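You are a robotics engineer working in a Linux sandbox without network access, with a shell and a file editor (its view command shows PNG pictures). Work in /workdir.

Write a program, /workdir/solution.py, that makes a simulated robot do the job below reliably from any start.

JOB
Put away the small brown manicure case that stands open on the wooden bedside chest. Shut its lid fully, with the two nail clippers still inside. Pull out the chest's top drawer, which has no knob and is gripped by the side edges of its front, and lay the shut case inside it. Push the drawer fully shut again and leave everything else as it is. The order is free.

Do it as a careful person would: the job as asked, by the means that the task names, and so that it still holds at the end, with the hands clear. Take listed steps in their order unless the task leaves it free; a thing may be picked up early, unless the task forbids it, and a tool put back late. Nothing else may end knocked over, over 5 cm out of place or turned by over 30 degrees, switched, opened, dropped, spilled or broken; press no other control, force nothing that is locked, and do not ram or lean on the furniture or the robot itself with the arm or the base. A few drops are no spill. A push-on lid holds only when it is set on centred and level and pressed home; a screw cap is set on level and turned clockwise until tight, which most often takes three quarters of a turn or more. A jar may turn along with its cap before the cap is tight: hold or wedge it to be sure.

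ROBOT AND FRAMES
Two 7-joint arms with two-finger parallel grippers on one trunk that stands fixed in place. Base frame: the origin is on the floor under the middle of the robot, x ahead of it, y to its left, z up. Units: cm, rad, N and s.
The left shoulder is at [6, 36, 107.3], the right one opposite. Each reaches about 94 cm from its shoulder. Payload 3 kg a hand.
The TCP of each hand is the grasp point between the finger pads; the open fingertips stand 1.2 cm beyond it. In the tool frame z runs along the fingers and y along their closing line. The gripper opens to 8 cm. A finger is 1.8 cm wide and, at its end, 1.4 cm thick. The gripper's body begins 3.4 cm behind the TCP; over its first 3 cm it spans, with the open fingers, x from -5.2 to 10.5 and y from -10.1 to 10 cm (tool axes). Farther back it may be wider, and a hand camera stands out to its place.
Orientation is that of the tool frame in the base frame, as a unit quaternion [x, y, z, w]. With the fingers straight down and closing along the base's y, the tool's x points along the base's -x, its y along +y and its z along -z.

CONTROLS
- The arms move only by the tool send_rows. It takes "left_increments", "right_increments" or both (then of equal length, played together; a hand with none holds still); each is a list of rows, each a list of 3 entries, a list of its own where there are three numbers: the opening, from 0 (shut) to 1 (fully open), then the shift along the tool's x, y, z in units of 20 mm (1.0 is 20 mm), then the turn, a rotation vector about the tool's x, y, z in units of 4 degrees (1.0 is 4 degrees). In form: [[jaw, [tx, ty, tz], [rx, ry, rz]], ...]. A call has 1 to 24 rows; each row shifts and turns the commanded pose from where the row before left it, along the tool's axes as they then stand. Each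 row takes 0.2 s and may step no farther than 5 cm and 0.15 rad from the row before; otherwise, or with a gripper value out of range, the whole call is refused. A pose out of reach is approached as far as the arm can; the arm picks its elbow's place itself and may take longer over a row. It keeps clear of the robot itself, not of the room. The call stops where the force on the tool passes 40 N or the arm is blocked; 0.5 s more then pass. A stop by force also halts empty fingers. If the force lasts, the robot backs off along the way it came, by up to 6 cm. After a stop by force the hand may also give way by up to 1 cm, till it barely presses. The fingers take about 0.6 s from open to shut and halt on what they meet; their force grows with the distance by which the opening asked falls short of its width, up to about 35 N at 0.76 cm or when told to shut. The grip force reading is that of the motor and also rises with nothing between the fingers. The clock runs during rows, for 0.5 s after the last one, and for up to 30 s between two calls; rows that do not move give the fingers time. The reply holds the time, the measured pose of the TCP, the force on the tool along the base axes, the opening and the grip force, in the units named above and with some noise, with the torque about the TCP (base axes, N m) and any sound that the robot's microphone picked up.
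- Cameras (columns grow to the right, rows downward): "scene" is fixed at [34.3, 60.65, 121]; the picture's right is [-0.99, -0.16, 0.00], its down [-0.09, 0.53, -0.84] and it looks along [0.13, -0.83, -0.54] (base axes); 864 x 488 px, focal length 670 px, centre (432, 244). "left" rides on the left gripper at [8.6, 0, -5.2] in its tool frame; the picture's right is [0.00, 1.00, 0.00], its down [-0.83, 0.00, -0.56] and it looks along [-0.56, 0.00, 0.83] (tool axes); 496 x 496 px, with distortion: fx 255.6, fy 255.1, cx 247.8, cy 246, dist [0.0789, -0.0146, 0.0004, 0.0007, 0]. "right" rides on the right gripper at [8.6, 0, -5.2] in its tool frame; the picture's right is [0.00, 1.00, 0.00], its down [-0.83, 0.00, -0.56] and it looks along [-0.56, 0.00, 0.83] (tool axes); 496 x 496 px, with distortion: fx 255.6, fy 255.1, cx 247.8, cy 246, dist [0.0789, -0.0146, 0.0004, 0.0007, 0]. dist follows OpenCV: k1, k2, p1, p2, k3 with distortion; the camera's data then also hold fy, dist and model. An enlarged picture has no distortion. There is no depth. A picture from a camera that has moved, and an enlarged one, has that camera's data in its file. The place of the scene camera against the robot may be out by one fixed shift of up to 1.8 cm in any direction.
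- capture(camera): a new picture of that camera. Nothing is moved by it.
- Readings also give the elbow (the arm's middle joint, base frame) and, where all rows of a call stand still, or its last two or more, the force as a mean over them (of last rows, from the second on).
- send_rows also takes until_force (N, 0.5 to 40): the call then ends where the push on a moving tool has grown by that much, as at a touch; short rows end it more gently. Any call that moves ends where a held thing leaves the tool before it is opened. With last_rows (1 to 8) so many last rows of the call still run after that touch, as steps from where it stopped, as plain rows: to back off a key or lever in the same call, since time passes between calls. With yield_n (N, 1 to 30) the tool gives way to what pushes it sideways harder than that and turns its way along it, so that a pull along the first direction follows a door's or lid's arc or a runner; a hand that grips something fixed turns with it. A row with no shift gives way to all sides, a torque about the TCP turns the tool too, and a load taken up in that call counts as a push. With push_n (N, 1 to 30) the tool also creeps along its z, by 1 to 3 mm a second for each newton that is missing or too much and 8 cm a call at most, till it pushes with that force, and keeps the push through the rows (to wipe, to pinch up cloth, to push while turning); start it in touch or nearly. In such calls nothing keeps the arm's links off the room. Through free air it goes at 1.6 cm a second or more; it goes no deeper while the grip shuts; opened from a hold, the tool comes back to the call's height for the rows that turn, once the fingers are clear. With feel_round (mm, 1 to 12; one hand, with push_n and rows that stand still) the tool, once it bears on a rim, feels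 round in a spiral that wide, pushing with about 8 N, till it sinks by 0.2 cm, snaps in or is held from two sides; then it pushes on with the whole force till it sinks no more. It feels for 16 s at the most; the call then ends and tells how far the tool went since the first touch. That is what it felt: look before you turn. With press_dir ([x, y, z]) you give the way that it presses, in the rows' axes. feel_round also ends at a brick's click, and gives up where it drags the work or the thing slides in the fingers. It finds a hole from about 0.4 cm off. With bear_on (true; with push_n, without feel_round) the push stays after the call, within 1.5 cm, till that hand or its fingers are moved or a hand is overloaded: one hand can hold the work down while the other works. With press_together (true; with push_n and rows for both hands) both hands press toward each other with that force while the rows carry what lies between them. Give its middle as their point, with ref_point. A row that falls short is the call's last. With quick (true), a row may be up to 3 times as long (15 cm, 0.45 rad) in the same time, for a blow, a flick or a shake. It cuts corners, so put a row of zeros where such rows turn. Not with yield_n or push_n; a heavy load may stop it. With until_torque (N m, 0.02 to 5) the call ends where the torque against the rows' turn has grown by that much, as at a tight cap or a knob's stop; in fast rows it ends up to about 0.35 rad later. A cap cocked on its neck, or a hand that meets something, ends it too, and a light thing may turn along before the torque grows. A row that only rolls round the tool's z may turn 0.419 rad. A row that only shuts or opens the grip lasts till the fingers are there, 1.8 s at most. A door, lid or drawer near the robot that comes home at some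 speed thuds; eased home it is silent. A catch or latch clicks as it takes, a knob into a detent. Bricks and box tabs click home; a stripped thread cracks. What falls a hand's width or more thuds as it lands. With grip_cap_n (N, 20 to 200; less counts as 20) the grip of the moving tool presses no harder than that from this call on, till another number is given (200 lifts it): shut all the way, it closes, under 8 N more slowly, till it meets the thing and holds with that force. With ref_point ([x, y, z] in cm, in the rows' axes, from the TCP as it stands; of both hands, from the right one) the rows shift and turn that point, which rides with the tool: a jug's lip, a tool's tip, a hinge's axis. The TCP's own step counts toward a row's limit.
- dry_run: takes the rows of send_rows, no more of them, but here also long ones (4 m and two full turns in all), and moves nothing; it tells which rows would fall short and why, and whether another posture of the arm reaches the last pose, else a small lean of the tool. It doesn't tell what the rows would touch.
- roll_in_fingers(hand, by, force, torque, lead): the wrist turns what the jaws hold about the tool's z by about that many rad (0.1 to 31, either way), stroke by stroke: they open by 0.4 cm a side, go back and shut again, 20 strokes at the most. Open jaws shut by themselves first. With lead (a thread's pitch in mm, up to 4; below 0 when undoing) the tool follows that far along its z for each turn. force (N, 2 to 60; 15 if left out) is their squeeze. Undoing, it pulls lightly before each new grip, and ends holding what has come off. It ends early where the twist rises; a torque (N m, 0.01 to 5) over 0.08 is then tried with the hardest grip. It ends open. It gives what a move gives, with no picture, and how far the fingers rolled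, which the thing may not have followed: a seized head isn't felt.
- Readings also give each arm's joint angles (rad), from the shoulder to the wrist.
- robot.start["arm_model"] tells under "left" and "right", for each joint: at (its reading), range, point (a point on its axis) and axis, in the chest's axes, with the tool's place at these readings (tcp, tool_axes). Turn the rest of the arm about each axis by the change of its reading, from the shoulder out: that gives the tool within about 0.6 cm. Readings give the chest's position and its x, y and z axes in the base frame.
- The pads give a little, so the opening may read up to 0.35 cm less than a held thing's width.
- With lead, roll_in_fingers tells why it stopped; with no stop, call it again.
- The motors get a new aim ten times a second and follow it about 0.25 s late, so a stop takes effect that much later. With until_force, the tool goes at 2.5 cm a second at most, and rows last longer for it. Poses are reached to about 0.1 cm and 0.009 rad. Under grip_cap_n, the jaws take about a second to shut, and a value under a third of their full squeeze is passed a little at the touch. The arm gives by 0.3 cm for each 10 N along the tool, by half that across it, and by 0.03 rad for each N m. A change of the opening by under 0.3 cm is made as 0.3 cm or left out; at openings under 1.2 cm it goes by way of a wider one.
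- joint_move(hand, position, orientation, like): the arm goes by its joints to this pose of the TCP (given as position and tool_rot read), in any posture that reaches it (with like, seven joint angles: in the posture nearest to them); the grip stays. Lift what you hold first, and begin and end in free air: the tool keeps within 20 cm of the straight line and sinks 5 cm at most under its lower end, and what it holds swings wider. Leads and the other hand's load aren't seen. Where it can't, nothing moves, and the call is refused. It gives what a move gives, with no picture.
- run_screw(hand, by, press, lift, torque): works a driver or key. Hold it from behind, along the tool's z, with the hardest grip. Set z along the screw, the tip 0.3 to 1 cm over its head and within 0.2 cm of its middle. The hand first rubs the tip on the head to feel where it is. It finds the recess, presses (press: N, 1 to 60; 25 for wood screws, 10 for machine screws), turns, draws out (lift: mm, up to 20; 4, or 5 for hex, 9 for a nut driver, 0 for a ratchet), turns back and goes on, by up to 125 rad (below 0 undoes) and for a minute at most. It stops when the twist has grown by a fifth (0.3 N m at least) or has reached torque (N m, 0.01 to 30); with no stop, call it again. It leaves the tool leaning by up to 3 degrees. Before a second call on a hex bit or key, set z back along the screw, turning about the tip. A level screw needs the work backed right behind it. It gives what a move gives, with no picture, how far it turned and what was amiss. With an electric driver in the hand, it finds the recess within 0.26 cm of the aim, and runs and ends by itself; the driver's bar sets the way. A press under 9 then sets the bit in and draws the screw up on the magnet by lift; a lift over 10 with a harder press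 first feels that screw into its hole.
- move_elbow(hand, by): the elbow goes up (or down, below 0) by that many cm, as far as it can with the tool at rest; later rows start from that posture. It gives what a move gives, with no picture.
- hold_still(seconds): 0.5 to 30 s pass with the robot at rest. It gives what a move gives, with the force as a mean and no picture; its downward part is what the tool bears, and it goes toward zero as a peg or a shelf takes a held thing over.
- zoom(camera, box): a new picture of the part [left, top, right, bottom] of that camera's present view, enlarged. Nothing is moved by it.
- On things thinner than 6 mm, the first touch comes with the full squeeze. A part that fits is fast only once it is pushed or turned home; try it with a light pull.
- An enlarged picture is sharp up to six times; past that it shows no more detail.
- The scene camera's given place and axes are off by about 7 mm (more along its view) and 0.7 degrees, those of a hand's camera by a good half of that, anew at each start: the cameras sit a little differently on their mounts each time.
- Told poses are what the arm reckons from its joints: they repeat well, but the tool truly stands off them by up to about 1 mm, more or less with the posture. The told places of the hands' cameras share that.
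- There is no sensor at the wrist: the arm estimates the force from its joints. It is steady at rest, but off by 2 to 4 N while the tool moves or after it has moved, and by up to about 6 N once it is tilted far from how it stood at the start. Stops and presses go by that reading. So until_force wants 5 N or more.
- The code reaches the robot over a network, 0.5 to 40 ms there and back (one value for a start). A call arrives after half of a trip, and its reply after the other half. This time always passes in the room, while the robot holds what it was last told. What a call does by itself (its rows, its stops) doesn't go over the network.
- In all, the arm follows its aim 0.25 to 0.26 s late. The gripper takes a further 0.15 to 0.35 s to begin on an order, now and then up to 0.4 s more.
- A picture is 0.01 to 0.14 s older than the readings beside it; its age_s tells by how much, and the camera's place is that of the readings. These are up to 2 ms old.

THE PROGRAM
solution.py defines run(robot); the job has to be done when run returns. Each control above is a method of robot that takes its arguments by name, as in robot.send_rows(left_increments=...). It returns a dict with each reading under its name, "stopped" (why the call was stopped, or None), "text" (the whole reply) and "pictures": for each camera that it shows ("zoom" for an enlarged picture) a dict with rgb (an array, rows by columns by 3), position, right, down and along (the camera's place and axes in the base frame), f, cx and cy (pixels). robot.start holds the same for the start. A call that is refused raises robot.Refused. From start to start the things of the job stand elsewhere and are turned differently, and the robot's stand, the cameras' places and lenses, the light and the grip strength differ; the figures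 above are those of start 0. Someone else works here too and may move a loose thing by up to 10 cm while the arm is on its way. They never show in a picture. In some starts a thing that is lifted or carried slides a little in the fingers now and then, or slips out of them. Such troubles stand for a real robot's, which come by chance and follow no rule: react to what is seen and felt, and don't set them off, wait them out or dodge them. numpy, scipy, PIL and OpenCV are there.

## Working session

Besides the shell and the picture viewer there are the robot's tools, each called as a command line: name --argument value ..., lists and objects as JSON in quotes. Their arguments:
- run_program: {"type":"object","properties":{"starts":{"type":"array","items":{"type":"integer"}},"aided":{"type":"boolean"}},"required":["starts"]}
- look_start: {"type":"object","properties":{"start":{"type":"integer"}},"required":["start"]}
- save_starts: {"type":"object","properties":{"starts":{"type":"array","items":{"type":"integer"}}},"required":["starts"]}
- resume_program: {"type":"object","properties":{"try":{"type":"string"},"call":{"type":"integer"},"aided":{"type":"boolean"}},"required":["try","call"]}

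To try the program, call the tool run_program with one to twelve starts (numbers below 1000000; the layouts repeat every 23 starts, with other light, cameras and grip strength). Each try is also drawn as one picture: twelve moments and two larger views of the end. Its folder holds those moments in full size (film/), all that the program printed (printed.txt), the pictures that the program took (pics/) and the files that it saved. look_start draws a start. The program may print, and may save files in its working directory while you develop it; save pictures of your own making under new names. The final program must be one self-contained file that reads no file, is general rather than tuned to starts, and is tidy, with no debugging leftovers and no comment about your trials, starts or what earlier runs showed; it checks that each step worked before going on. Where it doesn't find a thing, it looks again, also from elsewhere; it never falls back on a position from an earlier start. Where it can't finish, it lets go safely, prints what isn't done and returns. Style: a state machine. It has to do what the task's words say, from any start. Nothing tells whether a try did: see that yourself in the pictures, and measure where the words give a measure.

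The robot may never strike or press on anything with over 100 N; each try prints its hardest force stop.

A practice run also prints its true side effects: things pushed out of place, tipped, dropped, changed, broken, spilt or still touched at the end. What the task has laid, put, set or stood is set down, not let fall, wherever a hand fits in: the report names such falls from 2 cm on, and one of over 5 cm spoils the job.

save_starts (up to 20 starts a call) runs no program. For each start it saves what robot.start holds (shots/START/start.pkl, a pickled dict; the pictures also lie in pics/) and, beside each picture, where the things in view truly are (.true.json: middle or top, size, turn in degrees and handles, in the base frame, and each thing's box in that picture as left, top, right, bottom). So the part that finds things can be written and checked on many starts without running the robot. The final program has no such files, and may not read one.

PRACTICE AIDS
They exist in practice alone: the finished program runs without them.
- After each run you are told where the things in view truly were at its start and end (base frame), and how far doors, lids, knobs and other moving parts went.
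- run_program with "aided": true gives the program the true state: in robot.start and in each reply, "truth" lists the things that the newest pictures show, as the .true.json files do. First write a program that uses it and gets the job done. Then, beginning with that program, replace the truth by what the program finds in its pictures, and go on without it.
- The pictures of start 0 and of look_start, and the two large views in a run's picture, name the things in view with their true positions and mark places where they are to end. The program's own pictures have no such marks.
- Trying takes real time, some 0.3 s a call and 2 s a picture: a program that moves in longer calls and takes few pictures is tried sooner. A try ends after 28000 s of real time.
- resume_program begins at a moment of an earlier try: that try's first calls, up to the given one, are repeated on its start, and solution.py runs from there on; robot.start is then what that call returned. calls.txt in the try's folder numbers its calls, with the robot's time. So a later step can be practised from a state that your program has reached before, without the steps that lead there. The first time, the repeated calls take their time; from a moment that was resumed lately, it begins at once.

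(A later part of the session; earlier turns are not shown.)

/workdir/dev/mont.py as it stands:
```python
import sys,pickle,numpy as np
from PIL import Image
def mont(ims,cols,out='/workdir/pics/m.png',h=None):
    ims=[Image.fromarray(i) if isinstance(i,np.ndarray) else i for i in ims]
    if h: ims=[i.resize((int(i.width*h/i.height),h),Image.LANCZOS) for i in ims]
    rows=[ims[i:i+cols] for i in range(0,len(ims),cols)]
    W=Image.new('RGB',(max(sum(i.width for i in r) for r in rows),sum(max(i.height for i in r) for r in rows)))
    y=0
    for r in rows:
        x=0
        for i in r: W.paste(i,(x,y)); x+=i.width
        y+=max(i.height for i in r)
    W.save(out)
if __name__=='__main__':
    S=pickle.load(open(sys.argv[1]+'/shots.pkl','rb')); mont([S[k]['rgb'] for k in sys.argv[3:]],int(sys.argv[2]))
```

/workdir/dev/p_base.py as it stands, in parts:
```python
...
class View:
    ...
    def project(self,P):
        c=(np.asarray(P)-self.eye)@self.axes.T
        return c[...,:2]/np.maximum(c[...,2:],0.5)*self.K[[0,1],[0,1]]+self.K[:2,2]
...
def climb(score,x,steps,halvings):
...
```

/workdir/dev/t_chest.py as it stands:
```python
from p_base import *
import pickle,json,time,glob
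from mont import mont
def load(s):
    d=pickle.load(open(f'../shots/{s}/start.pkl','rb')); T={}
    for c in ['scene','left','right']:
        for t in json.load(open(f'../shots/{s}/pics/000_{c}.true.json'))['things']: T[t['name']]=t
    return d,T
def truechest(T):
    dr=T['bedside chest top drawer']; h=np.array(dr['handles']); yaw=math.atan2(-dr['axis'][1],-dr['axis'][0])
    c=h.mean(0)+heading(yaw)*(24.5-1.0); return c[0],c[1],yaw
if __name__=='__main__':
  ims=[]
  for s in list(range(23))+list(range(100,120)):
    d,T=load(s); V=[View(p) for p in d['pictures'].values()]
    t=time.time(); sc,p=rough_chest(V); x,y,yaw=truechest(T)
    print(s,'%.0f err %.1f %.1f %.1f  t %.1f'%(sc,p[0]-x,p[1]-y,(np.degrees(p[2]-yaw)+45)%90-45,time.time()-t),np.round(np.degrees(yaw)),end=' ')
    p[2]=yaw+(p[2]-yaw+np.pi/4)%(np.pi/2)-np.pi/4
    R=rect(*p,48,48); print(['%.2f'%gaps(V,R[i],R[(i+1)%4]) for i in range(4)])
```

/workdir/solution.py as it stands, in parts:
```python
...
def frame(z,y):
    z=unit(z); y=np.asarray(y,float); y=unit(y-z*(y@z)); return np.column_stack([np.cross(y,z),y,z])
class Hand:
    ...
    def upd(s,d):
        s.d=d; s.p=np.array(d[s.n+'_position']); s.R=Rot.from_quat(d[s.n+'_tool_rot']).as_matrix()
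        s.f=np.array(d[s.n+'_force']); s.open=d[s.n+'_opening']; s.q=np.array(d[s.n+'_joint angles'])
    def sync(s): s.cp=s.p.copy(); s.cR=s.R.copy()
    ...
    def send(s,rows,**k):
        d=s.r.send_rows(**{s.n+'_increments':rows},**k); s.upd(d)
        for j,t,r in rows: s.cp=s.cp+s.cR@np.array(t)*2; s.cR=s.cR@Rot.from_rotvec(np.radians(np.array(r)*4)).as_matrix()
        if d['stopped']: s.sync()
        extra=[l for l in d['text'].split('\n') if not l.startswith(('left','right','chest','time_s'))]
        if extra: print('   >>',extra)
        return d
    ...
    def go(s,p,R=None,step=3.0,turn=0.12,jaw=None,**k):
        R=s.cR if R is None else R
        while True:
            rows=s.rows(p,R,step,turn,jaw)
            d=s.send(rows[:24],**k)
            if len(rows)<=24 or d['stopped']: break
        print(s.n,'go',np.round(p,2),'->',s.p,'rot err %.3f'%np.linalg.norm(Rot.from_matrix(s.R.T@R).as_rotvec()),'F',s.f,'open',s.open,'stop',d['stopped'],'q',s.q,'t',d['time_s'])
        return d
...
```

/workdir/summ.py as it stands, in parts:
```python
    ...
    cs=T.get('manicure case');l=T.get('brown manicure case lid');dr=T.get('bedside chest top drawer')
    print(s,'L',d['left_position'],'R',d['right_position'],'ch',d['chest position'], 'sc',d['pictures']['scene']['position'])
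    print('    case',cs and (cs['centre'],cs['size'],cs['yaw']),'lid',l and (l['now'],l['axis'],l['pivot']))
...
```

```bash
cd /workdir/dev; cat > t_pad.py <<'E'
from t_chest import *
from scipy.ndimage import map_coordinates
from scipy.spatial.transform import Rotation
np.set_printoptions(precision=2,suppress=True,linewidth=150)
def toolview(d,c):
    v=View(d['pictures'][c]); R=Rotation.from_quat(d[c+'_tool_rot']).as_matrix()
    v.eye=R.T@(v.eye-d[c+'_position']); v.axes=v.axes@R; return v
def back(v,uv,x=0.9):
    r=np.column_stack([(np.array(uv)-v.K[:2,2])/v.K[[0,1],[0,1]],np.ones(len(uv))])@v.axes
    return v.eye+r*((x-v.eye[0])/r[:,:1])
def fit(v,poly):
    P=[];N=[]
    for a,b in zip(poly[:-1],poly[1:]):
        n=np.array([b[1]-a[1],a[0]-b[0]]); n/=np.linalg.norm(n)
        if n@(a-poly.mean(0))<0: n=-n
        for t in np.linspace(.15,.85,6):
            for s in (1,-1):
                q=a+(b-a)*t; P.append([0.9,s*q[0],q[1]]); N.append([0,s*n[0],n[1]])
    P=np.array(P);N=np.array(N); g=np.log(v.rgb.max(-1))
    def score(sh,w=0.06):
        o,i=(v.project(P+k*w*N-np.asarray(sh)[...,None,:]) for k in (1,-1))
        f=lambda uv: map_coordinates(g,[uv[...,1],uv[...,0]],order=1,mode='nearest')
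        return np.tanh((f(o)-f(i))/0.8).mean(-1)
    G=np.array(list(itertools.product(np.arange(-.8,.81,.08),repeat=3)))
    s0=G[np.argmax(score(G,0.1))]
    return climb(lambda s:score(s,0.04),s0,(.04,.04,.04),3)
V=[]
for s in list(range(23))+list(range(100,120)):
    d,T=load(s)
    for c in ('left','right'): V.append(toolview(d,c))
print(np.mean([v.eye for v in V],0),np.std([v.eye for v in V],0)); print(np.mean([v.axes for v in V],0),np.std([v.axes for v in V],0).max())
q=back(V[3],[(133,336.8),(105.6,336.8),(88,379),(99.2,406.4),(124,406.4)]); print(q)
poly=np.abs(q[:,1:2]); poly=np.column_stack([poly,q[:,2]])
for it in range(2):
    F=[fit(v,poly) for v in V]; S=np.array([f[1] for f in F]); print('score',np.sort([f[0] for f in F])[[0,1,2,5,40,-1]],'mean',S.mean(0),'std',S.std(0),'norm',np.percentile(np.linalg.norm(S,axis=1),[0,10,50,90,100]))
    y,z=np.meshgrid(np.arange(3,6.5,0.005),np.arange(2,-2,-0.005)); acc=0
    m=S.mean(0)
    for v,s in zip(V,S):
        for sg in (1,-1):
            uv=v.project(np.stack([0*y+0.9,sg*y,z],-1)-s).astype(np.float32); acc=acc+np.log(cv2.remap(v.rgb.max(-1),uv[...,0],uv[...,1],cv2.INTER_LINEAR)+1)
    im=cv2.cvtColor(cv2.normalize(acc,None,0,255,cv2.NORM_MINMAX).astype(np.uint8),cv2.COLOR_GRAY2RGB)
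    cv2.polylines(im,[np.column_stack([(poly[:,0]-3)/.005,(2-poly[:,1])/.005]).astype(np.int32)],False,(255,0,0))
    mont([im],1)
    # recentre
    v=V[0]; uv=v.project(np.column_stack([0*poly[:,0]+.9,poly])-m*[1,0,1]); poly=back(v,uv)[:,1:]; print(poly)
E
python3 t_pad.py
```

```text
[ 8.64  0.   -5.25] [0.12 0.11 0.04]
[[-0.    1.    0.  ]
 [-0.83 -0.   -0.56]
 [-0.56 -0.    0.83]] 0.0010146592111270848
[[ 0.9  -4.17  0.51]
 [ 0.9  -5.15  0.51]
 [ 0.9  -5.   -1.02]
 [ 0.9  -4.28 -1.8 ]
 [ 0.9  -3.57 -1.8 ]]
score [0.27 0.28 0.28 0.29 0.46 0.62] mean [ 0.17  0.01 -0.49] std [0.36 0.35 0.32] norm [0.11 0.33 0.8  1.04 1.35]
[[ 4.08  0.87]
 [ 5.04  0.87]
 [ 4.89 -0.63]
 [ 4.18 -1.4 ]
 [ 3.49 -1.4 ]]
score [0.26 0.31 0.32 0.35 0.47 0.63] mean [ 0.08 -0.01 -0.06] std [0.33 0.29 0.37] norm [0.13 0.28 0.53 0.83 1.18]
[[ 4.04  0.85]
 [ 4.99  0.86]
 [ 4.83 -0.62]
 [ 4.14 -1.38]
 [ 3.45 -1.38]]
```

View /workdir/pics/m.png

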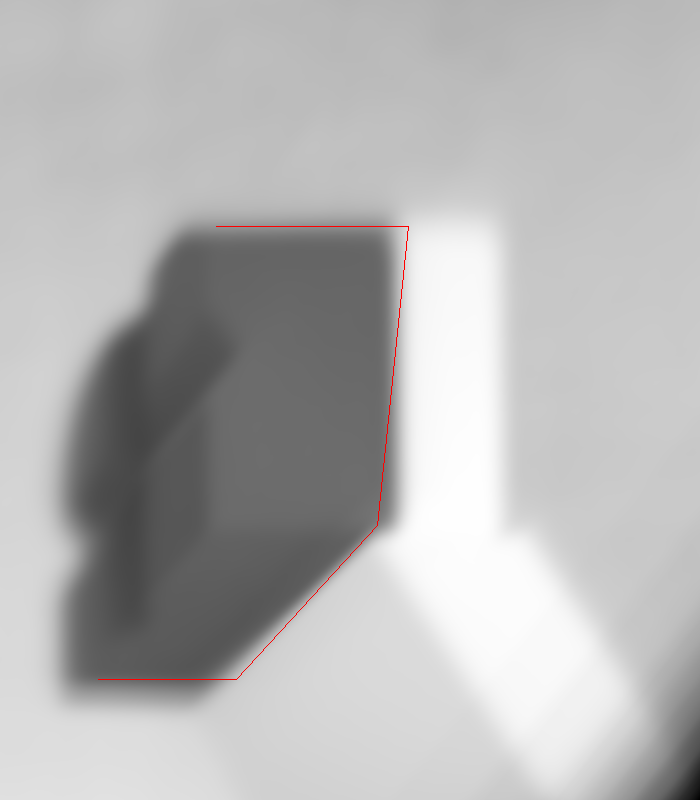

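```bash
cd /workdir/dev; cat > t_pad2.py <<'E'
src=open('t_pad.py').read()
exec(src[:src.index('def fit')])
def fit(v,poly):
    P=np.concatenate([np.linspace(a,b,8)[1:-1] for a,b in zip(poly[:-1],poly[1:])]); 
    N=np.repeat([[0,0,1],[0,1,0],[0,.7,-.7],[0,0,-1]],6,0)
    P=np.vstack([P,P*[1,-1,1]]);N=np.vstack([N,N*[1,-1,1]])
    g=np.log(v.rgb.max(-1))
    def score(sh,w=0.06):
        o,i=(v.project(P+k*w*N-np.asarray(sh)[...,None,:]) for k in (1,-1))
        f=lambda uv: map_coordinates(g,[uv[...,1],uv[...,0]],order=1,mode='nearest')
        return np.tanh((f(o)-f(i))/0.8).mean(-1)
    G=np.array(list(itertools.product(np.arange(-1,1.01,.1),repeat=3)))
    s0=G[np.argmax(score(G,0.12))]
    return climb(lambda s:score(s,0.06),s0,(.05,.05,.05),4)
V=[]
for s in list(range(23))+list(range(100,120)):
    d,T=load(s)
    for c in ('left','right'): V.append(toolview(d,c))
poly=np.array([(.9,4.05,.85),(.9,4.96,.85),(.9,4.96,-.63),(-.9,4.96,-.63),(-.9,4.05,-.63)])
for it in range(3):
    F=[fit(v,poly) for v in V]; S=np.array([f[1] for f in F]); print('score',np.sort([f[0] for f in F])[[0,1,2,5,40,-1]],'mean',S.mean(0),'std',S.std(0),'norm',np.percentile(np.linalg.norm(S,axis=1),[0,10,50,90,100]))
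    y,z=np.meshgrid(np.arange(3,6.5,0.005),np.arange(2,-2,-0.005)); acc=0
    for v,s in zip(V,S):
        for sg in (1,-1):
            uv=v.project(np.stack([0*y+poly[0,0],sg*y,z],-1)-s).astype(np.float32); acc=acc+np.log(cv2.remap(v.rgb.max(-1),uv[...,0],uv[...,1],cv2.INTER_LINEAR)+1)
    im=cv2.cvtColor(cv2.normalize(acc,None,0,255,cv2.NORM_MINMAX).astype(np.uint8),cv2.COLOR_GRAY2RGB)
    q=back(V[0],V[0].project(poly),poly[0,0])[:,1:]
    cv2.polylines(im,[np.column_stack([(q[:,0]-3)/.005,(2-q[:,1])/.005]).astype(np.int32)],False,(255,0,0))
    mont([im],1,h=500); print(poly)
    poly=poly-S.mean(0)*[1,0,1]
print(S[:24].T)
E
python3 t_pad2.py
```

```text
score [0.56 0.61 0.62 0.64 0.74 0.82] mean [ 0.06 -0.01 -0.09] std [0.35 0.3  0.42] norm [0.12 0.3  0.54 0.9  1.24]
[[ 0.9   4.05  0.85]
 [ 0.9   4.96  0.85]
 [ 0.9   4.96 -0.63]
 [-0.9   4.96 -0.63]
 [-0.9   4.05 -0.63]]
score [0.56 0.61 0.62 0.64 0.74 0.82] mean [-0.   -0.01  0.  ] std [0.35 0.3  0.42] norm [0.1  0.26 0.56 0.87 1.25]
[[ 0.84  4.05  0.94]
 [ 0.84  4.96  0.94]
 [ 0.84  4.96 -0.54]
 [-0.96  4.96 -0.54]
 [-0.96  4.05 -0.54]]
score [0.55 0.61 0.62 0.64 0.74 0.82] mean [-0.   -0.01  0.  ] std [0.35 0.3  0.42] norm [0.1  0.26 0.57 0.87 1.26]
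[[ 0.84  4.05  0.94]
 [ 0.84  4.96  0.94]
 [ 0.84  4.96 -0.54]
 [-0.96  4.96 -0.54]
 [-0.96  4.05 -0.54]]
[[ 0.08 -0.01  0.34 -0.19  0.78  0.36  0.29  0.36 -0.26 -0.7  -0.46  0.12  0.07 -0.22 -0.19  0.77  0.06 -0.04 -0.31  0.03 -0.08  0.21 -0.32 -0.24]
 [ 0.21  0.09  0.2   0.04  0.34 -0.03 -0.25  0.49  0.11  0.44 -0.37 -0.26  0.14  0.37  0.24 -0.08  0.2  -0.54 -0.08  0.04 -0.26  0.22  0.05  0.79]
 [ 0.56 -0.11 -0.01  0.53 -0.25 -0.45  0.17  0.2   0.29  0.41  0.39 -0.21  0.11 -0.2  -0.24 -0.83 -0.79 -0.3   0.95 -0.2  -0.56  0.5   0.41  0.02]]
```

View /workdir/pics/m.png

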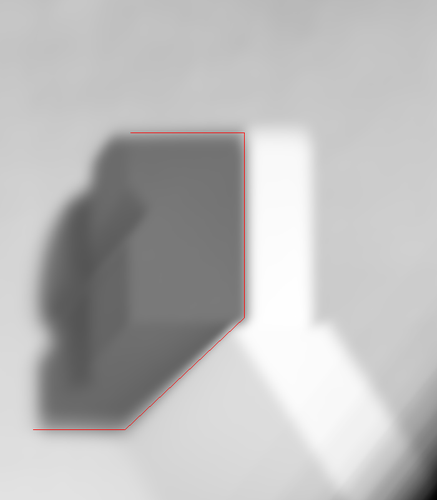

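```bash
cd /workdir/dev; cat > main.py <<'E'
"""Shuts the manicure case, lays it in the chest's top drawer and pushes the drawer home.

Lengths are in cm, angles in rad and forces in N; places are in the robot's base frame.
"""
import itertools
import math
from typing import NamedTuple

import cv2
import numpy as np
from scipy.ndimage import map_coordinates
from scipy.optimize import least_squares
from scipy.spatial.transform import Rotation

UP = np.array([0.0, 0.0, 1.0])

# The chest.
TOP_Z = 59.1
CHEST_WIDTH = 47.2
CHEST_DEPTH = 49.2
FRONT_INSET = 0.2           # the drawer's face lies this far behind the top's edge
SIDE_INSET = 0.1            # and its side edges this far inside the top's
FRONT_THICKNESS = 1.6
GROOVE_DEPTH = 1.4          # of the finger groove behind the front's side edge
DRAWER_WALL = 4.5           # from the chest's side to the drawer's inside
DRAWER_FLOOR_Z = 44.2

# The case.
CASE_LENGTH = 10.5
CASE_WIDTH = 6.0
CASE_CORNER = 1.3
CASE_HEIGHT = 2.1
HINGE_BACK = 3.2            # from the case's middle
HINGE_Z = 1.0
LID_LENGTH = HINGE_BACK + CASE_WIDTH / 2

# The arms, and their hands in tool axes.
WRIST_BACK = 20.7
WRIST_ASIDE = 8.8
MAX_STRETCH = 70.5          # from shoulder to wrist
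FULL_OPENING = 8.0
FINGERTIP = 1.2
PAD_OUTLINE = np.array([(0.84, 4.05, 0.94), (0.84, 4.96, 0.94), (0.84, 4.96, -0.54),
                        (-0.96, 4.96, -0.54), (-0.96, 4.05, -0.54)])
PAD_NORMALS = np.array([(0, 0, 1), (0, 1, 0), (0, 0.7, -0.7), (0, 0, -1)])
FINGER_PIXELS = np.array([(90, 305), (170, 305), (170, 425), (70, 500), (0, 500), (0, 390)])
PALM_ROW = 450
HAND_HULL = np.array([(x, y, z) for x, half in ((-5.2, 2.5), (-3.2, 10.2), (3.2, 10.2), (10.6, 1.5))
                      for y in (-half, half) for z in (-3.4, -10.0)])

# How the job is done.
TRAVEL_Z = TOP_Z + 14
PULL = 26.0
EDGE_GRIP_Z = 54.6
EDGE_OPENING = 2.8
CLASP_OFFSET = 2.1          # the fingers take the case this far from its clasp button
SHUT_ANGLE = math.radians(5)


class Setback(Exception):
    """A step did not work; the job goes on from a new look."""


# ---------------------------------------------------------------- geometry

def heading(angle):
    return np.array([math.cos(angle), math.sin(angle), 0.0])


def unit(vector):
    return vector / np.linalg.norm(vector)


def wrap(angle):
    return (angle + math.pi) % math.tau - math.pi


def turn(axis, angle):
    return Rotation.from_rotvec(np.asarray(axis) * angle).as_matrix()


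def angle_between(first, second):
    return Rotation.from_matrix(first.T @ second).magnitude()


def pointing_down(yaw, lean=0.0):
    """Tool axes with the camera looking toward `yaw` and the fingers leaning that way."""
    return turn(UP, yaw) @ turn([0, 1, 0], -lean) @ np.diag([-1.0, 1.0, -1.0])


def climb(score, start, steps, halvings):
    """Pattern search for the highest score; gives that score and its place."""
    place, steps = np.array(start, float), np.array(steps, float)
    best = score(place)
    for _ in range(halvings):
        moved = True
        while moved:
            moved = False
            for step in np.vstack([np.diag(steps), -np.diag(steps)]):
                value = score(place + step) if step.any() else best
                if value > best:
                    place, best, moved = place + step, value, True
        steps /= 2
    return best, place


class Chest:
    """The chest, placed by the left front corner of its top and the heading of its depth."""

    def __init__(self, x, y, yaw):
        self.x, self.y, self.yaw = x, y, yaw
        self.back, self.right = heading(yaw), heading(yaw - math.pi / 2)

    @classmethod
    def around(cls, x, y, yaw):
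        corner = cls(x, y, yaw).at(-CHEST_DEPTH / 2, -CHEST_WIDTH / 2)
        return cls(corner[0], corner[1], yaw)

    def at(self, back, right, z=TOP_Z):
        return np.array([self.x, self.y, z]) + back * self.back + right * self.right

    def area(self, front, rear, inset, z):
        return np.array([self.at(front, inset, z), self.at(front, CHEST_WIDTH - inset, z),
                         self.at(rear, CHEST_WIDTH - inset, z), self.at(rear, inset, z)])

    def top(self, inset=0.0):
        return self.area(inset, CHEST_DEPTH - inset, inset, TOP_Z)

    def drawer_floor(self, pulled):
        return self.area(FRONT_INSET + FRONT_THICKNESS - pulled, 0, DRAWER_WALL, DRAWER_FLOOR_Z)

    def edges(self):
        """Each edge as its two ends and the normals of the two faces that meet in it."""
        top, normals = self.top(), (-self.back, self.right, self.back, -self.right)
        edges = [(top[i], top[(i + 1) % 4], UP, normals[i]) for i in range(4)]
        for right, normal in ((SIDE_INSET, -self.right), (CHEST_WIDTH - SIDE_INSET, self.right)):
            ends = [self.at(FRONT_INSET, right, z) for z in (DRAWER_FLOOR_Z, EDGE_GRIP_Z + 1)]
            edges.append((*ends, -self.back, normal))
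        return edges


CASE_OUTLINE = np.array([
    np.sign(heading(a)[:2]) * [CASE_WIDTH / 2 - CASE_CORNER, CASE_LENGTH / 2 - CASE_CORNER]
    + CASE_CORNER * heading(a)[:2] for a in np.radians(np.arange(15, 360, 30))])


class Case(NamedTuple):
    """The case: its middle, the heading from hinge to clasp, the lid's angle, what it stands on."""
    x: float
    y: float
    yaw: float
    lid: float
    floor: float

    @property
    def middle(self):
        return np.array([self.x, self.y, self.floor])

    def halves(self):
        """Points that span the tray, and points that span the lid."""
        def ring(z, inset):
            size = np.array([CASE_WIDTH, CASE_LENGTH])
            return np.column_stack([CASE_OUTLINE * (1 - 2 * inset / size), np.full(12, z)])

        hinge = np.array([-HINGE_BACK, 0, HINGE_Z])
        tray = np.vstack([ring(0.1, 0.3), ring(HINGE_Z, 0)])
        lid = np.vstack([ring(HINGE_Z, 0), ring(CASE_HEIGHT - 0.1, 0.3)])
        lid = (lid - hinge) @ turn([0, 1, 0], -self.lid).T + hinge
        axes = turn(UP, self.yaw)
        return [half @ axes.T + self.middle for half in (tray, lid)]


# ---------------------------------------------------------------- seeing

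def polygon_mask(shape, pixels):
    mask = np.zeros(shape, np.uint8)
    corners = np.round(np.clip(pixels, -3e4, 3e4) * 16).astype(np.int32)
    return cv2.fillConvexPoly(mask, cv2.convexHull(corners), 1, shift=4) > 0


def sample(image, pixels):
    return map_coordinates(image.astype(np.float32, copy=False),
                           [pixels[..., 1], pixels[..., 0]], order=1)


class View:
    """A picture without distortion, with its camera. Hand pictures are taken with open jaws."""

    def __init__(self, picture, shift=0.0):
        self.on_hand = "dist" in picture
        self.focal = np.array([picture["f"], picture.get("fy", picture["f"])])
        self.centre = np.array([picture["cx"], picture["cy"]])
        self.eye = np.asarray(picture["position"], float) + shift
        self.axes = np.array([picture["right"], picture["down"], picture["along"]], float)
        rgb = np.ascontiguousarray(picture["rgb"])
        self.shape = rgb.shape[:2]
        self.seen = np.ones(self.shape, bool)
        self.clear = self.seen
        if self.on_hand:
            lens = np.eye(3)
            lens[:2] = np.column_stack([np.diag(self.focal), self.centre])
            dist = np.asarray(picture["dist"], float)
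            rgb = cv2.undistort(rgb, lens, dist)
            inside = cv2.undistort(self.seen.astype(np.uint8), lens, dist)
            self.seen = cv2.erode(inside, np.ones((5, 5), np.uint8)) > 0
            self.clear = self.seen.copy()
            self.clear[PALM_ROW:] = False
            for finger in (FINGER_PIXELS, FINGER_PIXELS * [-1, 1] + [self.shape[1], 0]):
                self.clear &= ~polygon_mask(self.shape, finger)
        self.rgb = cv2.GaussianBlur(rgb.astype(np.float32), (0, 0), 0.8) + 6
        self.redness = np.log(self.rgb[..., 0] / self.rgb[..., 1])

    def project(self, points):
        local = (points - self.eye) @ self.axes.T
        return local[..., :2] / np.maximum(local[..., 2:], 0.5) * self.focal + self.centre

    def on_level(self, pixel, z):
        ray = np.append((pixel - self.centre) / self.focal, 1) @ self.axes
        return self.eye + ray * (z - self.eye[2]) / ray[2]

    def mask(self, points, shrink=1):
        shape = self.shape[0] // shrink, self.shape[1] // shrink
        return polygon_mask(shape, (self.project(points) + 0.5) / shrink - 0.5)


def shrunk(image, shrink):
    size = image.shape[1] // shrink, image.shape[0] // shrink
    return cv2.resize(image.astype(np.float32), size, interpolation=cv2.INTER_AREA)


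def camera_shift(view, position, axes):
    """How far a hand camera sits off its told place (tool axes), from the dark finger pads.

    Gives how well the pads' outline matched, and the shift.
    """
    points = np.vstack([np.linspace(a, b, 8)[1:-1] for a, b in zip(PAD_OUTLINE, PAD_OUTLINE[1:])])
    normals = np.repeat(PAD_NORMALS, 6, axis=0)
    points, normals = (np.vstack([half, half * [1, -1, 1]]) for half in (points, normals))
    brightness = np.log(view.rgb.max(axis=2))

    def contrast(shift, width):
        outer, inner = (
            sample(brightness, view.project((points + side * normals - shift[..., None, :]) @ axes.T + position))
            for side in (width, -width))
        return np.tanh((outer - inner) / 0.8).mean(axis=-1)

    grid = np.array(list(itertools.product(np.linspace(-1.2, 1.2, 21), repeat=3)))
    start = grid[np.argmax(contrast(grid, 0.12))]
    return climb(lambda shift: contrast(shift, 0.06), start, (0.06, 0.06, 0.06), 4)


def drawer_gaps(chest, views):
    """How clearly dark lines between drawers run across the face taken for the front."""
    face = np.array([[chest.at(0, right * CHEST_WIDTH, z) for right in np.linspace(0.2, 0.8, 60)]
                     for z in np.arange(10, 52, 0.25)])
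    best = 0.0
    for view in views:
        if unit(face.mean(axis=(0, 1)) - view.eye) @ chest.back < 0.15:
            continue
        pixels = view.project(face)
        wood = (sample(view.clear & (view.redness > 0.2), pixels) > 0.5).astype(np.uint8)
        brightness = cv2.blur(np.log(sample(view.rgb[..., 0], pixels) + 1), (9, 1))
        lines = cv2.morphologyEx(brightness, cv2.MORPH_BLACKHAT, np.ones((11, 1), np.uint8))
        lines *= cv2.erode(wood, np.ones((13, 5), np.uint8))
        best = max(best, np.median(lines.max(axis=0)))
    return best


def find_chest(views):
    """Places the chest to a few cm by its red-brown outline; None if it isn't in the views."""
    shrink, maps = 4, []
    for view in views:
        wood = np.clip((view.redness - 0.3) / 0.15, 0, 1) * view.seen
        other = (1 - wood) * view.clear
        # The arms may hide the chest from the scene camera, so its misses count for little.
        trust, miss = (1.0, 0.9) if view.on_hand else (0.4, 0.08)
        maps.append((view, shrunk(trust * (wood - 0.1 * other), shrink), shrunk(miss * other, shrink)))

    def score(place):
        top = Chest.around(*place).top()
        body = np.vstack([top, top * [1, 1, 0]])
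        return sum(gain[view.mask(body, shrink)].sum() - loss[view.mask(top, shrink)].sum()
                   for view, gain, loss in maps)

    grid = itertools.product(range(50, 120, 7), range(-77, 78, 7), np.radians(range(-30, 60, 15)))
    fits = [climb(score, seed, (4, 4, 0.1), 5) for seed in sorted(grid, key=score)[-10:]]
    best, (x, y, yaw) = max(fits, key=lambda fit: fit[0])
    if best < 1000:
        return None
    turns = [Chest.around(x, y, wrap(yaw + quarter * math.pi / 2)) for quarter in range(4)]
    away = unit(np.array([x, y, 0.0]))
    return max(turns, key=lambda chest: drawer_gaps(chest, views) + 0.2 * chest.back @ away)


def edge_points(chest, view, reach):
    """Where wood ends within `reach` of the chest's outline: (edge's index, pixels) pairs."""
    warmth = view.rgb[..., 0] - view.rgb[..., 1]
    found = []
    for index, (start, end, *faces) in enumerate(chest.edges()):
        heights = [(view.eye - start) @ face for face in faces]
        if min(heights) > -1 or max(heights) < 1:
            continue
        along = unit(np.subtract(*view.project(np.array([end, start]))))
        pixels = []
        for point in np.linspace(start, end, 60)[2:-2]:
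            depth = (point - view.eye) @ view.axes[2]
            if depth < 3:
                continue
            middle, outside = view.project(np.array([point, point + 0.1 * sum(faces)]))
            across = np.array([-along[1], along[0]])
            across *= np.sign(across @ (outside - middle))
            span = int(reach * view.focal[0] / depth) + 5
            line = middle + np.arange(-span, span + 1)[:, None] * across
            clear, redness = sample(view.clear, line) > 0.99, sample(view.redness, line)
            ends = [i for i in range(4, len(line) - 4) if clear[i - 4:i + 5].all()
                    and redness[i - 4:i - 1].min() > 0.35 and redness[i + 2:i + 5].max() < 0.2
                    and redness[i] < 0.3 <= redness[i - 1]]
            if ends:
                window = line[ends[-1] - 4:ends[-1] + 5]
                profile = sample(warmth, window)
                share = np.clip((profile - profile[-2:].mean()) / (profile[:2].mean() - profile[-2:].mean()), 0, 1)
                pixels.append(window[0] + (share.sum() - 0.5) * across)
        if len(pixels) >= 4:
            found.append((index, np.array(pixels)))
    return found


def fit_chest(chest, views, reaches, leeway):
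    """Fits the chest's outline to the wood's edges, with this much leeway in x, y and yaw.

    Gives the chest and the indices of the edges that agree with it.
    """
    agreeing = set()
    for reach in reaches:
        found = [(view, *edge) for view in views for edge in edge_points(chest, view, reach)]
        before = np.array([chest.x, chest.y, chest.yaw])

        def misses(place):
            edges, result = Chest(*place).edges(), []
            for view, index, pixels in found:
                plane = view.axes @ np.cross(*(end - view.eye for end in edges[index][:2]))
                offsets = (pixels - view.centre) / view.focal @ plane[:2] + plane[2]
                result.append(offsets / np.linalg.norm(plane[:2] / view.focal))
            return result

        def residuals(step):
            return np.concatenate([step, *misses(before + step * leeway)])

        place = before + least_squares(residuals, np.zeros(3), loss="soft_l1").x * leeway
        agreeing = {index for (_, index, _), miss in zip(found, misses(place)) if np.median(abs(miss)) < 5}
        chest = Chest(*place)
    return chest, agreeing


def case_evidence(view, surface):
    """Per pixel of a wooden surface: toward 1 for the case, toward -1 for wood, 0 if unseen."""
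    region = view.mask(surface) & view.clear
    if region.sum() < 2000:
        return np.zeros(view.shape, np.float32)
    red = view.rgb[..., 0]
    grey = (0.68 - view.redness / max(np.median(view.redness[region]), 0.4)) / 0.12
    dark = (0.3 - red / np.median(red[region])) / 0.08
    return np.clip(np.maximum(grey, dark), -1, 1) * region


def fit_case(views, surface, guess=None):
    """Fits the case's outline to what is not wood on a surface, near `guess` if there is one.

    Gives the case and the overlap of the two outlines, or None and 0.
    """
    floor, shrink = surface[0, 2], 2
    evidence = [case_evidence(view, surface) for view in views]
    maps = [shrunk(image, shrink) for image in evidence]

    def outlines(place, shrink):
        halves = Case(*place, floor).halves()
        return [view.mask(halves[0], shrink) | view.mask(halves[1], shrink) for view in views]

    def score(place, maps=maps, shrink=shrink):
        if not 0 <= place[3] <= math.pi:
            return -math.inf
        return sum(image[outline].sum() for image, outline in zip(maps, outlines(place, shrink)))

    if guess is not None:
        seeds = [guess[:4]]
    else:
        seeds = []
        for view, image in zip(views, evidence):
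            solid = cv2.morphologyEx((image > 0).astype(np.uint8), cv2.MORPH_OPEN, np.ones((7, 7), np.uint8))
            _, _, stats, middles = cv2.connectedComponentsWithStats(solid)
            for blob in np.argsort(-stats[1:, cv2.CC_STAT_AREA])[:2] + 1:
                for yaw, lid in itertools.product(np.radians(range(0, 360, 20)), (0.0, 0.8, 1.5, 2.2)):
                    bulk = np.mean(Case(0, 0, yaw, lid, floor).halves(), axis=(0, 1))
                    x, y, _ = view.on_level(middles[blob], bulk[2]) - bulk
                    seeds.append((x, y, yaw, lid))
        seeds = sorted(seeds, key=score)[-12:]
    if not seeds:
        return None, 0.0
    _, place = max((climb(score, seed, (0.8, 0.8, 0.16, 0.16), 3) for seed in seeds), key=lambda fit: fit[0])
    _, place = climb(lambda place: score(place, evidence, 1), place, (0.2, 0.2, 0.04, 0.08), 4)

    both = either = 0
    for image, outline in zip(evidence, outlines(place, 1)):
        near = cv2.dilate(outline.astype(np.uint8), np.ones((21, 21), np.uint8)) > 0
        both += (outline & (image > 0)).sum()
        either += (outline & (image != 0) | near & (image > 0)).sum()
    return (Case(*place, floor), both / either) if both > 800 else (None, 0.0)


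# ---------------------------------------------------------------- moving

class Arm:
    """One arm: moves along poses, each a pair of the TCP's place and the tool's axes."""

    def __init__(self, robot, name):
        self.robot, self.name = robot, name
        self.shoulder = np.add(robot.start["chest position"], robot.start["arm_model"][name]["point"][0])
        self.read(robot.start)
        self.aim = self.position, self.axes
        self.jaw = min(self.opening / FULL_OPENING, 1.0)
        self.pad_match, self.camera_shift = 0.3, np.zeros(3)
        self.heard = ""

    def read(self, reply):
        self.position = np.array(reply[self.name + "_position"], float)
        self.axes = Rotation.from_quat(reply[self.name + "_tool_rot"]).as_matrix()
        self.opening = reply[self.name + "_opening"]

    def bearing(self, point):
        x, y, _ = point - self.shoulder
        return math.atan2(y, x)

    def within_stretch(self, poses, limit=MAX_STRETCH):
        for point, axes in poses:
            x, y, z = (point - self.shoulder) @ axes
            if math.hypot(z - WRIST_BACK, math.hypot(x, y) - WRIST_ASIDE) > limit:
                return False
        return True

    def rows(self, poses, step, swing):
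        """Rows along straight lines from the present aim, and the aim after each of them."""
        (point, axes), rows, aims = self.aim, [], []
        for goal, goal_axes in poses:
            spin = Rotation.from_matrix(axes.T @ goal_axes).as_rotvec()
            count = max(1, math.ceil(max(np.linalg.norm(goal - point) / step, np.linalg.norm(spin) / swing)))
            shift, spin = (goal - point) / count, spin / count
            for _ in range(count):
                rows.append([self.jaw, (shift @ axes / 2).tolist(), (np.degrees(spin) / 4).tolist()])
                point, axes = point + shift, axes @ turn(spin, 1)
                aims.append((point, axes))
        return rows, aims

    def play(self, poses, step, swing=0.12, **options):
        """Moves along the poses; gives why the arm stopped short, or None."""
        rows, aims = self.rows(poses, step, swing)
        for first in range(0, len(rows), 24):
            reply = self.robot.send_rows(**{self.name + "_increments": rows[first:first + 24]}, **options)
            self.read(reply)
            self.heard += "".join(line for line in reply["text"].splitlines() if line.startswith("heard"))
            self.aim = aims[:first + 24][-1]
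            if reply["stopped"] or np.linalg.norm(self.position - self.aim[0]) > 1:
                self.aim = self.position, self.axes
                return reply["stopped"] or "it fell short"
        return None

    def move(self, *poses, step=3.5, **options):
        """A move that has to run to its end."""
        stopped = self.play(poses, step, **options)
        if stopped:
            raise Setback(f"the {self.name} arm stopped: {stopped}")

    def shift(self, offset, **options):
        self.move((self.aim[0] + offset, self.aim[1]), **options)

    def feel(self, offset, force, step=0.2):
        """Creeps by `offset`; True if it touched something on the way."""
        return self.play([(self.aim[0] + offset, self.aim[1])], step, until_force=force) is not None

    def set_jaws(self, opening):
        self.jaw = opening / FULL_OPENING
        self.play([self.aim], 1)

    def route(self, pose, height=TRAVEL_Z):
        """Up, across with the wrist turning through its middle range, and down to `pose`."""
        (start, start_axes), (goal, goal_axes) = self.aim, pose
        over_start, over_goal = (point + UP * max(0, height - point[2]) for point in (start, goal))
        poses = [(over_start, start_axes), (over_goal, goal_axes), pose]
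        if angle_between(start_axes, goal_axes) > 2.2:
            middle = (over_start + over_goal) / 2
            poses.insert(1, (middle, pointing_down(self.bearing(middle))))
        return poses

    def travel(self, pose):
        self.jaw = 1.0
        self.move(*self.route(pose))
        if np.linalg.norm(self.position - pose[0]) > 0.2 or angle_between(self.axes, pose[1]) > 0.015:
            self.aim = self.position, self.axes
            self.move(pose)

    def can_follow(self, poses):
        rows, _ = self.rows(poses, 100, 1.5)
        return "every row is in reach" in self.robot.dry_run(**{self.name + "_increments": rows})["text"]

    def view(self, picture):
        """The hand camera's picture, with the camera where the finger pads say it is."""
        if self.pad_match < 0.65 and self.opening > FULL_OPENING - 0.1:
            match, shift = camera_shift(View(picture), self.position, self.axes)
            if match > self.pad_match:
                self.pad_match, self.camera_shift = match, shift
        return View(picture, self.axes @ self.camera_shift)

    def look(self):
        reply = self.robot.capture(camera=self.name)
        self.read(reply)
        return self.view(reply["pictures"][self.name])


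# ---------------------------------------------------------------- the job

class Job:
    """The state machine. Each state is a method that gives the next state, or None at the end."""

    TRIES = {"survey": 4, "inspect": 24, "shut_lid": 5, "drag_case": 4, "open_drawer": 4,
             "pick_case": 7, "lay_case": 7, "shut_drawer": 4}

    def __init__(self, robot):
        self.robot = robot
        self.arms = [Arm(robot, "left"), Arm(robot, "right")]
        pictures = robot.start["pictures"]
        self.room_views = [View(pictures["scene"])] + [arm.view(pictures[arm.name]) for arm in self.arms]
        self.tries = dict.fromkeys(self.TRIES, 0)
        self.chest = self.case = self.arm = None
        self.edge_grip = None       # the arm and its pose on the shut drawer's edge
        self.pulled = 0.0           # how far the drawer stands out
        self.pressed = False        # the lid has been pressed home
        self.laid = False           # the case has been set down in the drawer

    def run(self):
        state = self.survey
        while state is not None:
            self.tries[state.__name__] += 1
            if self.tries[state.__name__] > self.TRIES[state.__name__]:
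                break
            try:
                state = state()
            except (Setback, self.robot.Refused) as trouble:
                print(f"{state.__name__}: {trouble}")
                state = self.inspect if self.chest else self.survey
        self.finish()

    # -- arms

    def park(self, arm):
        """Draws an arm back toward its shoulder, clear of whatever stands to the chest's right."""
        def outside(point):
            return (point - self.chest.at(0, CHEST_WIDTH)) @ self.chest.right if self.chest else 0

        for bearing in np.radians(range(0, 50, 5)):
            point = arm.shoulder + 34 * heading(bearing) - 15 * UP
            if outside(point) < 1:
                break
        if np.linalg.norm(arm.aim[0] - point) > 3:
            arm.travel((point, pointing_down(bearing)))

    def take_arm(self, arm):
        for other in self.arms:
            if other is not arm:
                self.park(other)
        self.arm = arm
        return arm

    def nearest_arm(self, point):
        return min(self.arms, key=lambda arm: np.linalg.norm(point - arm.shoulder))

    def fitting_axes(self, points, yaw):
        """The most upright tool axes with this yaw that bring the TCP to all the points."""
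        for limit, lean in itertools.product((MAX_STRETCH - 2, MAX_STRETCH), np.radians(range(0, 26, 5))):
            axes = pointing_down(yaw, lean)
            if self.arm.within_stretch([(point, axes) for point in points], limit):
                return axes
        return None

    def drawer_clearance(self, point, axes):
        """The least gap between the hand at this pose and the walls of the open drawer."""
        floor = self.chest.drawer_floor(self.pulled)
        hull = HAND_HULL @ axes.T + point
        near, far = hull - floor[0], floor[2] - hull
        return min((gap @ way).min() for gap in (near, far) for way in (self.chest.back, self.chest.right))

    # -- looking

    def look_from(self, point, swing=0.0):
        """A view from above `point`, or from as near to it as the arm comes."""
        arm = self.arm
        bearing = arm.bearing(point)
        axes = pointing_down(bearing + swing)
        while not arm.within_stretch([(point, axes)], MAX_STRETCH - 1):
            point = point - heading(bearing)
        arm.travel((point, axes))
        return arm.look()

    def top_views(self, back):
        point = self.chest.at(back, CHEST_WIDTH / 2, TOP_Z + 24)
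        self.take_arm(self.nearest_arm(point))
        return [self.look_from(point, swing) for swing in (-1.2, 1.2)]

    def drawer_views(self):
        point = self.chest.at(-self.pulled / 2, CHEST_WIDTH / 2, TRAVEL_Z)
        self.take_arm(self.nearest_arm(point))
        return [self.look_from(point, swing) for swing in (-0.9, 0.9)]

    def surface(self, floor):
        return self.chest.top(0.4) if floor == TOP_Z else self.chest.drawer_floor(self.pulled)

    def case_in(self, views, floor, guess=None):
        """The case on this floor, if the views show it well."""
        case, overlap = fit_case(views, self.surface(floor), guess)
        if overlap < 0.85 and guess is not None:
            return self.case_in(views, floor)
        return case if overlap > 0.75 else None

    def close_look(self):
        """Looks at the case from two sides, where it was seen last."""
        point = self.case.middle * [1, 1, 0] + UP * TRAVEL_Z
        if self.case.floor == TOP_Z:
            self.take_arm(self.nearest_arm(point))
        return self.case_in([self.look_from(point, swing) for swing in (0.6, -0.6)], self.case.floor)

    def confirm_case(self):
        """A last look before touching the case: it has to lie where the move was planned for."""
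        before = self.case
        now = self.case_in([self.arm.look()], before.floor, before)
        if now is None:
            raise Setback("the case is no longer in view")
        if np.linalg.norm(now.middle - before.middle) > 1 or abs(wrap(2 * (now.yaw - before.yaw))) > 0.2:
            self.case = now
            raise Setback("the case has been moved")
        return now

    # -- states

    def survey(self):
        """Finds the chest, and the case on it."""
        if self.tries["survey"] > 1:
            for arm in self.arms:
                self.park(arm)
                self.room_views.append(arm.look())
            self.room_views[0] = View(self.robot.capture(camera="scene")["pictures"]["scene"])
        self.chest = find_chest(self.room_views)
        if self.chest is None:
            raise Setback("the chest is not in view")
        views = self.top_views(8 + 4 * self.tries["survey"])
        self.room_views += views
        self.chest, edges = fit_chest(find_chest(self.room_views) or self.chest, views, (4, 1.5, 0.8), (5, 5, 0.2))
        if not {0, 3} <= edges:
            self.chest = None
            raise Setback("the chest's front and left edge are not clear")
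        self.case = self.case_in(views, TOP_Z)
        return self.inspect

    def inspect(self):
        """Looks where and how the case lies, and picks the next step by that."""
        self.case = self.case and self.close_look()
        if self.case is None:
            self.case = self.case_in(self.top_views(8 + 7 * (self.tries["inspect"] % 3)), TOP_Z)
            if self.case is None and self.pulled:
                self.case = self.case_in(self.drawer_views(), DRAWER_FLOOR_Z)
            return self.inspect
        if not self.pressed or self.case.lid > 2 * SHUT_ANGLE:
            return self.shut_lid
        if self.laid and self.case.floor == DRAWER_FLOOR_Z:
            return self.shut_drawer
        return self.pick_case if self.pulled > PULL - 1 else self.open_drawer

    def lid_path(self, case):
        """TCP places that come down behind the lid and fold it over, up to just above its rim."""
        path = [(4.2, max(2.6, 1.5 + LID_LENGTH * math.sin(case.lid)))]
        if case.lid > 0.5:
            behind = 3.6 - LID_LENGTH * min(math.cos(case.lid), 0)
            height = LID_LENGTH * math.sin(max(case.lid, math.pi / 2)) - 1.8
            path = [(-behind, height), (0.5, 4.4), (3.0, 3.6), (4.2, 2.6)]
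        return [case.middle + (ahead - HINGE_BACK) * heading(case.yaw) + (up + HINGE_Z + FINGERTIP) * UP
                for ahead, up in path]

    def shut_lid(self):
        """Folds the lid over with the shut fingers and presses it till the clasp takes."""
        arm, self.pressed = self.arm, False
        if self.case.lid > 2.6:
            print("The lid lies too flat to be pushed up.")
            return None
        path = self.lid_path(self.case)
        axes = self.fitting_axes(path + [path[-1] - 2 * UP], arm.bearing(self.case.middle))
        if axes is None:
            return self.drag_case
        if self.case.floor == DRAWER_FLOOR_Z:
            axes = max((pointing_down(self.chest.yaw + swing) for swing in (0, -math.pi / 2)),
                       key=lambda axes: min(self.drawer_clearance(point, axes) for point in path))
        over_case = self.case.middle * [1, 1, 0] + UP * TRAVEL_Z
        arm.travel((over_case, axes))
        case = self.confirm_case()._replace(lid=self.case.lid)
        path = self.lid_path(case)
        arm.jaw, arm.heard = 0.0, ""
        try:
            arm.move((path[0] + 4.5 * UP, axes), step=1.5)
            arm.move(*((point, axes) for point in path), step=0.5, until_force=9)
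            touched = arm.feel(-2.5 * UP, 10)
            lid_top = arm.position[2] - FINGERTIP - case.floor
        finally:
            arm.shift(3 * UP)
        if not touched or abs(lid_top - CASE_HEIGHT) > 0.6:
            raise Setback("the lid was not felt at its shut height")
        self.pressed = True
        return self.inspect

    def drag_case(self):
        """Draws a case that lies too far off toward the shoulder, with a fingertip on it."""
        arm, case = self.arm, self.case
        bearing = arm.bearing(case.middle)
        ends = [case.middle + side * 3.2 * heading(case.yaw + math.pi / 2) + UP * FINGERTIP for side in (1, -1)]
        spot = min(ends, key=lambda end: np.linalg.norm(end - arm.shoulder))
        axes = self.fitting_axes([spot + UP], bearing)
        if axes is None:
            print("The case lies out of reach.")
            return None
        arm.travel((spot * [1, 1, 0] + UP * TRAVEL_Z, axes))
        self.confirm_case()
        arm.jaw = 0.0
        try:
            arm.move((spot + 8 * UP, axes), step=1.5)
            if not arm.feel(-8 * UP, 6, step=0.3):
                raise Setback("the case was not felt")
            arm.shift(-5 * heading(bearing), step=0.5)
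        finally:
            arm.shift(3 * UP)
        return self.inspect

    def edge_poses(self, axes, pulled=0.0):
        """Poses beside the drawer front's left edge and with the fingertips just level with it."""
        edge = self.chest.at(FRONT_INSET + FRONT_THICKNESS / 2 - pulled, SIDE_INSET, EDGE_GRIP_Z)
        across = self.chest.right @ axes
        level = edge - self.chest.right * (FINGERTIP * across[2] + 0.9 * abs(across[0]))
        return (level - 3 * self.chest.right, axes), (level, axes)

    def plan_edge_grip(self):
        """An arm and tool axes that pinch the front's left edge and follow the whole pull."""
        chest = self.chest
        arms = sorted(self.arms, key=lambda arm: np.linalg.norm(chest.at(0, 0) - arm.shoulder))
        for skew, arm, lean in itertools.product((0, 0.15, 0.3), arms, np.radians((40, 45, 35, 30, 50))):
            # The fingers lean toward the chest, with the camera on whichever side the wrist allows.
            yaw = chest.yaw - math.pi / 2 + skew
            axes = pointing_down(yaw, lean)
            if abs(wrap(yaw - arm.bearing(chest.at(-PULL / 2, 0)))) > math.pi / 2:
                axes = pointing_down(yaw + math.pi, -lean)
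            beside, level = self.edge_poses(axes)
            inside = level[0] + GROOVE_DEPTH * chest.right
            way = [beside, (inside, axes), (inside - PULL * chest.back, axes), self.edge_poses(axes, PULL)[0]]
            if arm.within_stretch(way[1:], MAX_STRETCH + 0.5):
                self.take_arm(arm)
                if arm.can_follow(arm.route(beside) + way[1:]):
                    return axes
        raise Setback("no arm reaches the drawer's edge")

    def leave_edge(self):
        self.arm.set_jaws(EDGE_OPENING)
        self.arm.shift(-4.5 * self.chest.right, step=1)

    def pinch_edge(self):
        self.arm.set_jaws(0)
        if not FRONT_THICKNESS - 0.4 < self.arm.opening < FRONT_THICKNESS + 0.9:
            raise Setback("the drawer's edge is not between the fingers")

    def open_drawer(self):
        """Pinches the front's side edge, with one finger in the groove behind it, and pulls."""
        if self.edge_grip:
            return self.slide_drawer(PULL)
        axes = self.plan_edge_grip()
        arm = self.arm
        beside, _ = self.edge_poses(axes)
        arm.travel((beside[0] + 1.5 * self.chest.back, axes))
        self.chest, _ = fit_chest(self.chest, [arm.look()], (1.2, 0.6), (0.5, 0.5, 1e-6))
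        beside, level = self.edge_poses(axes)
        search = (0, 0.45, -0.45, 0)[self.tries["open_drawer"] - 1] * self.chest.back
        arm.jaw = EDGE_OPENING / FULL_OPENING
        arm.move((beside[0] + search, axes), (level[0] + search - 1.2 * self.chest.right, axes), step=0.5)
        try:
            touched = arm.feel((GROOVE_DEPTH + 1.8) * self.chest.right, 7, step=0.15)
            if (arm.position - level[0]) @ self.chest.right < 0.45:
                raise Setback("the finger did not enter the groove")
            if touched:
                arm.shift(-0.25 * self.chest.right)
            self.pinch_edge()
        except Setback:
            self.leave_edge()
            raise
        self.edge_grip = arm, (arm.position, axes)
        return self.slide_drawer(PULL, gripped=True)

    def slide_drawer(self, goal, gripped=False):
        """Slides the drawer by its side edge till it stands out by `goal`, and lets go."""
        arm, (home, axes) = self.edge_grip
        back = self.chest.back
        try:
            if not gripped:
                self.take_arm(arm)
                edge = home - self.pulled * back
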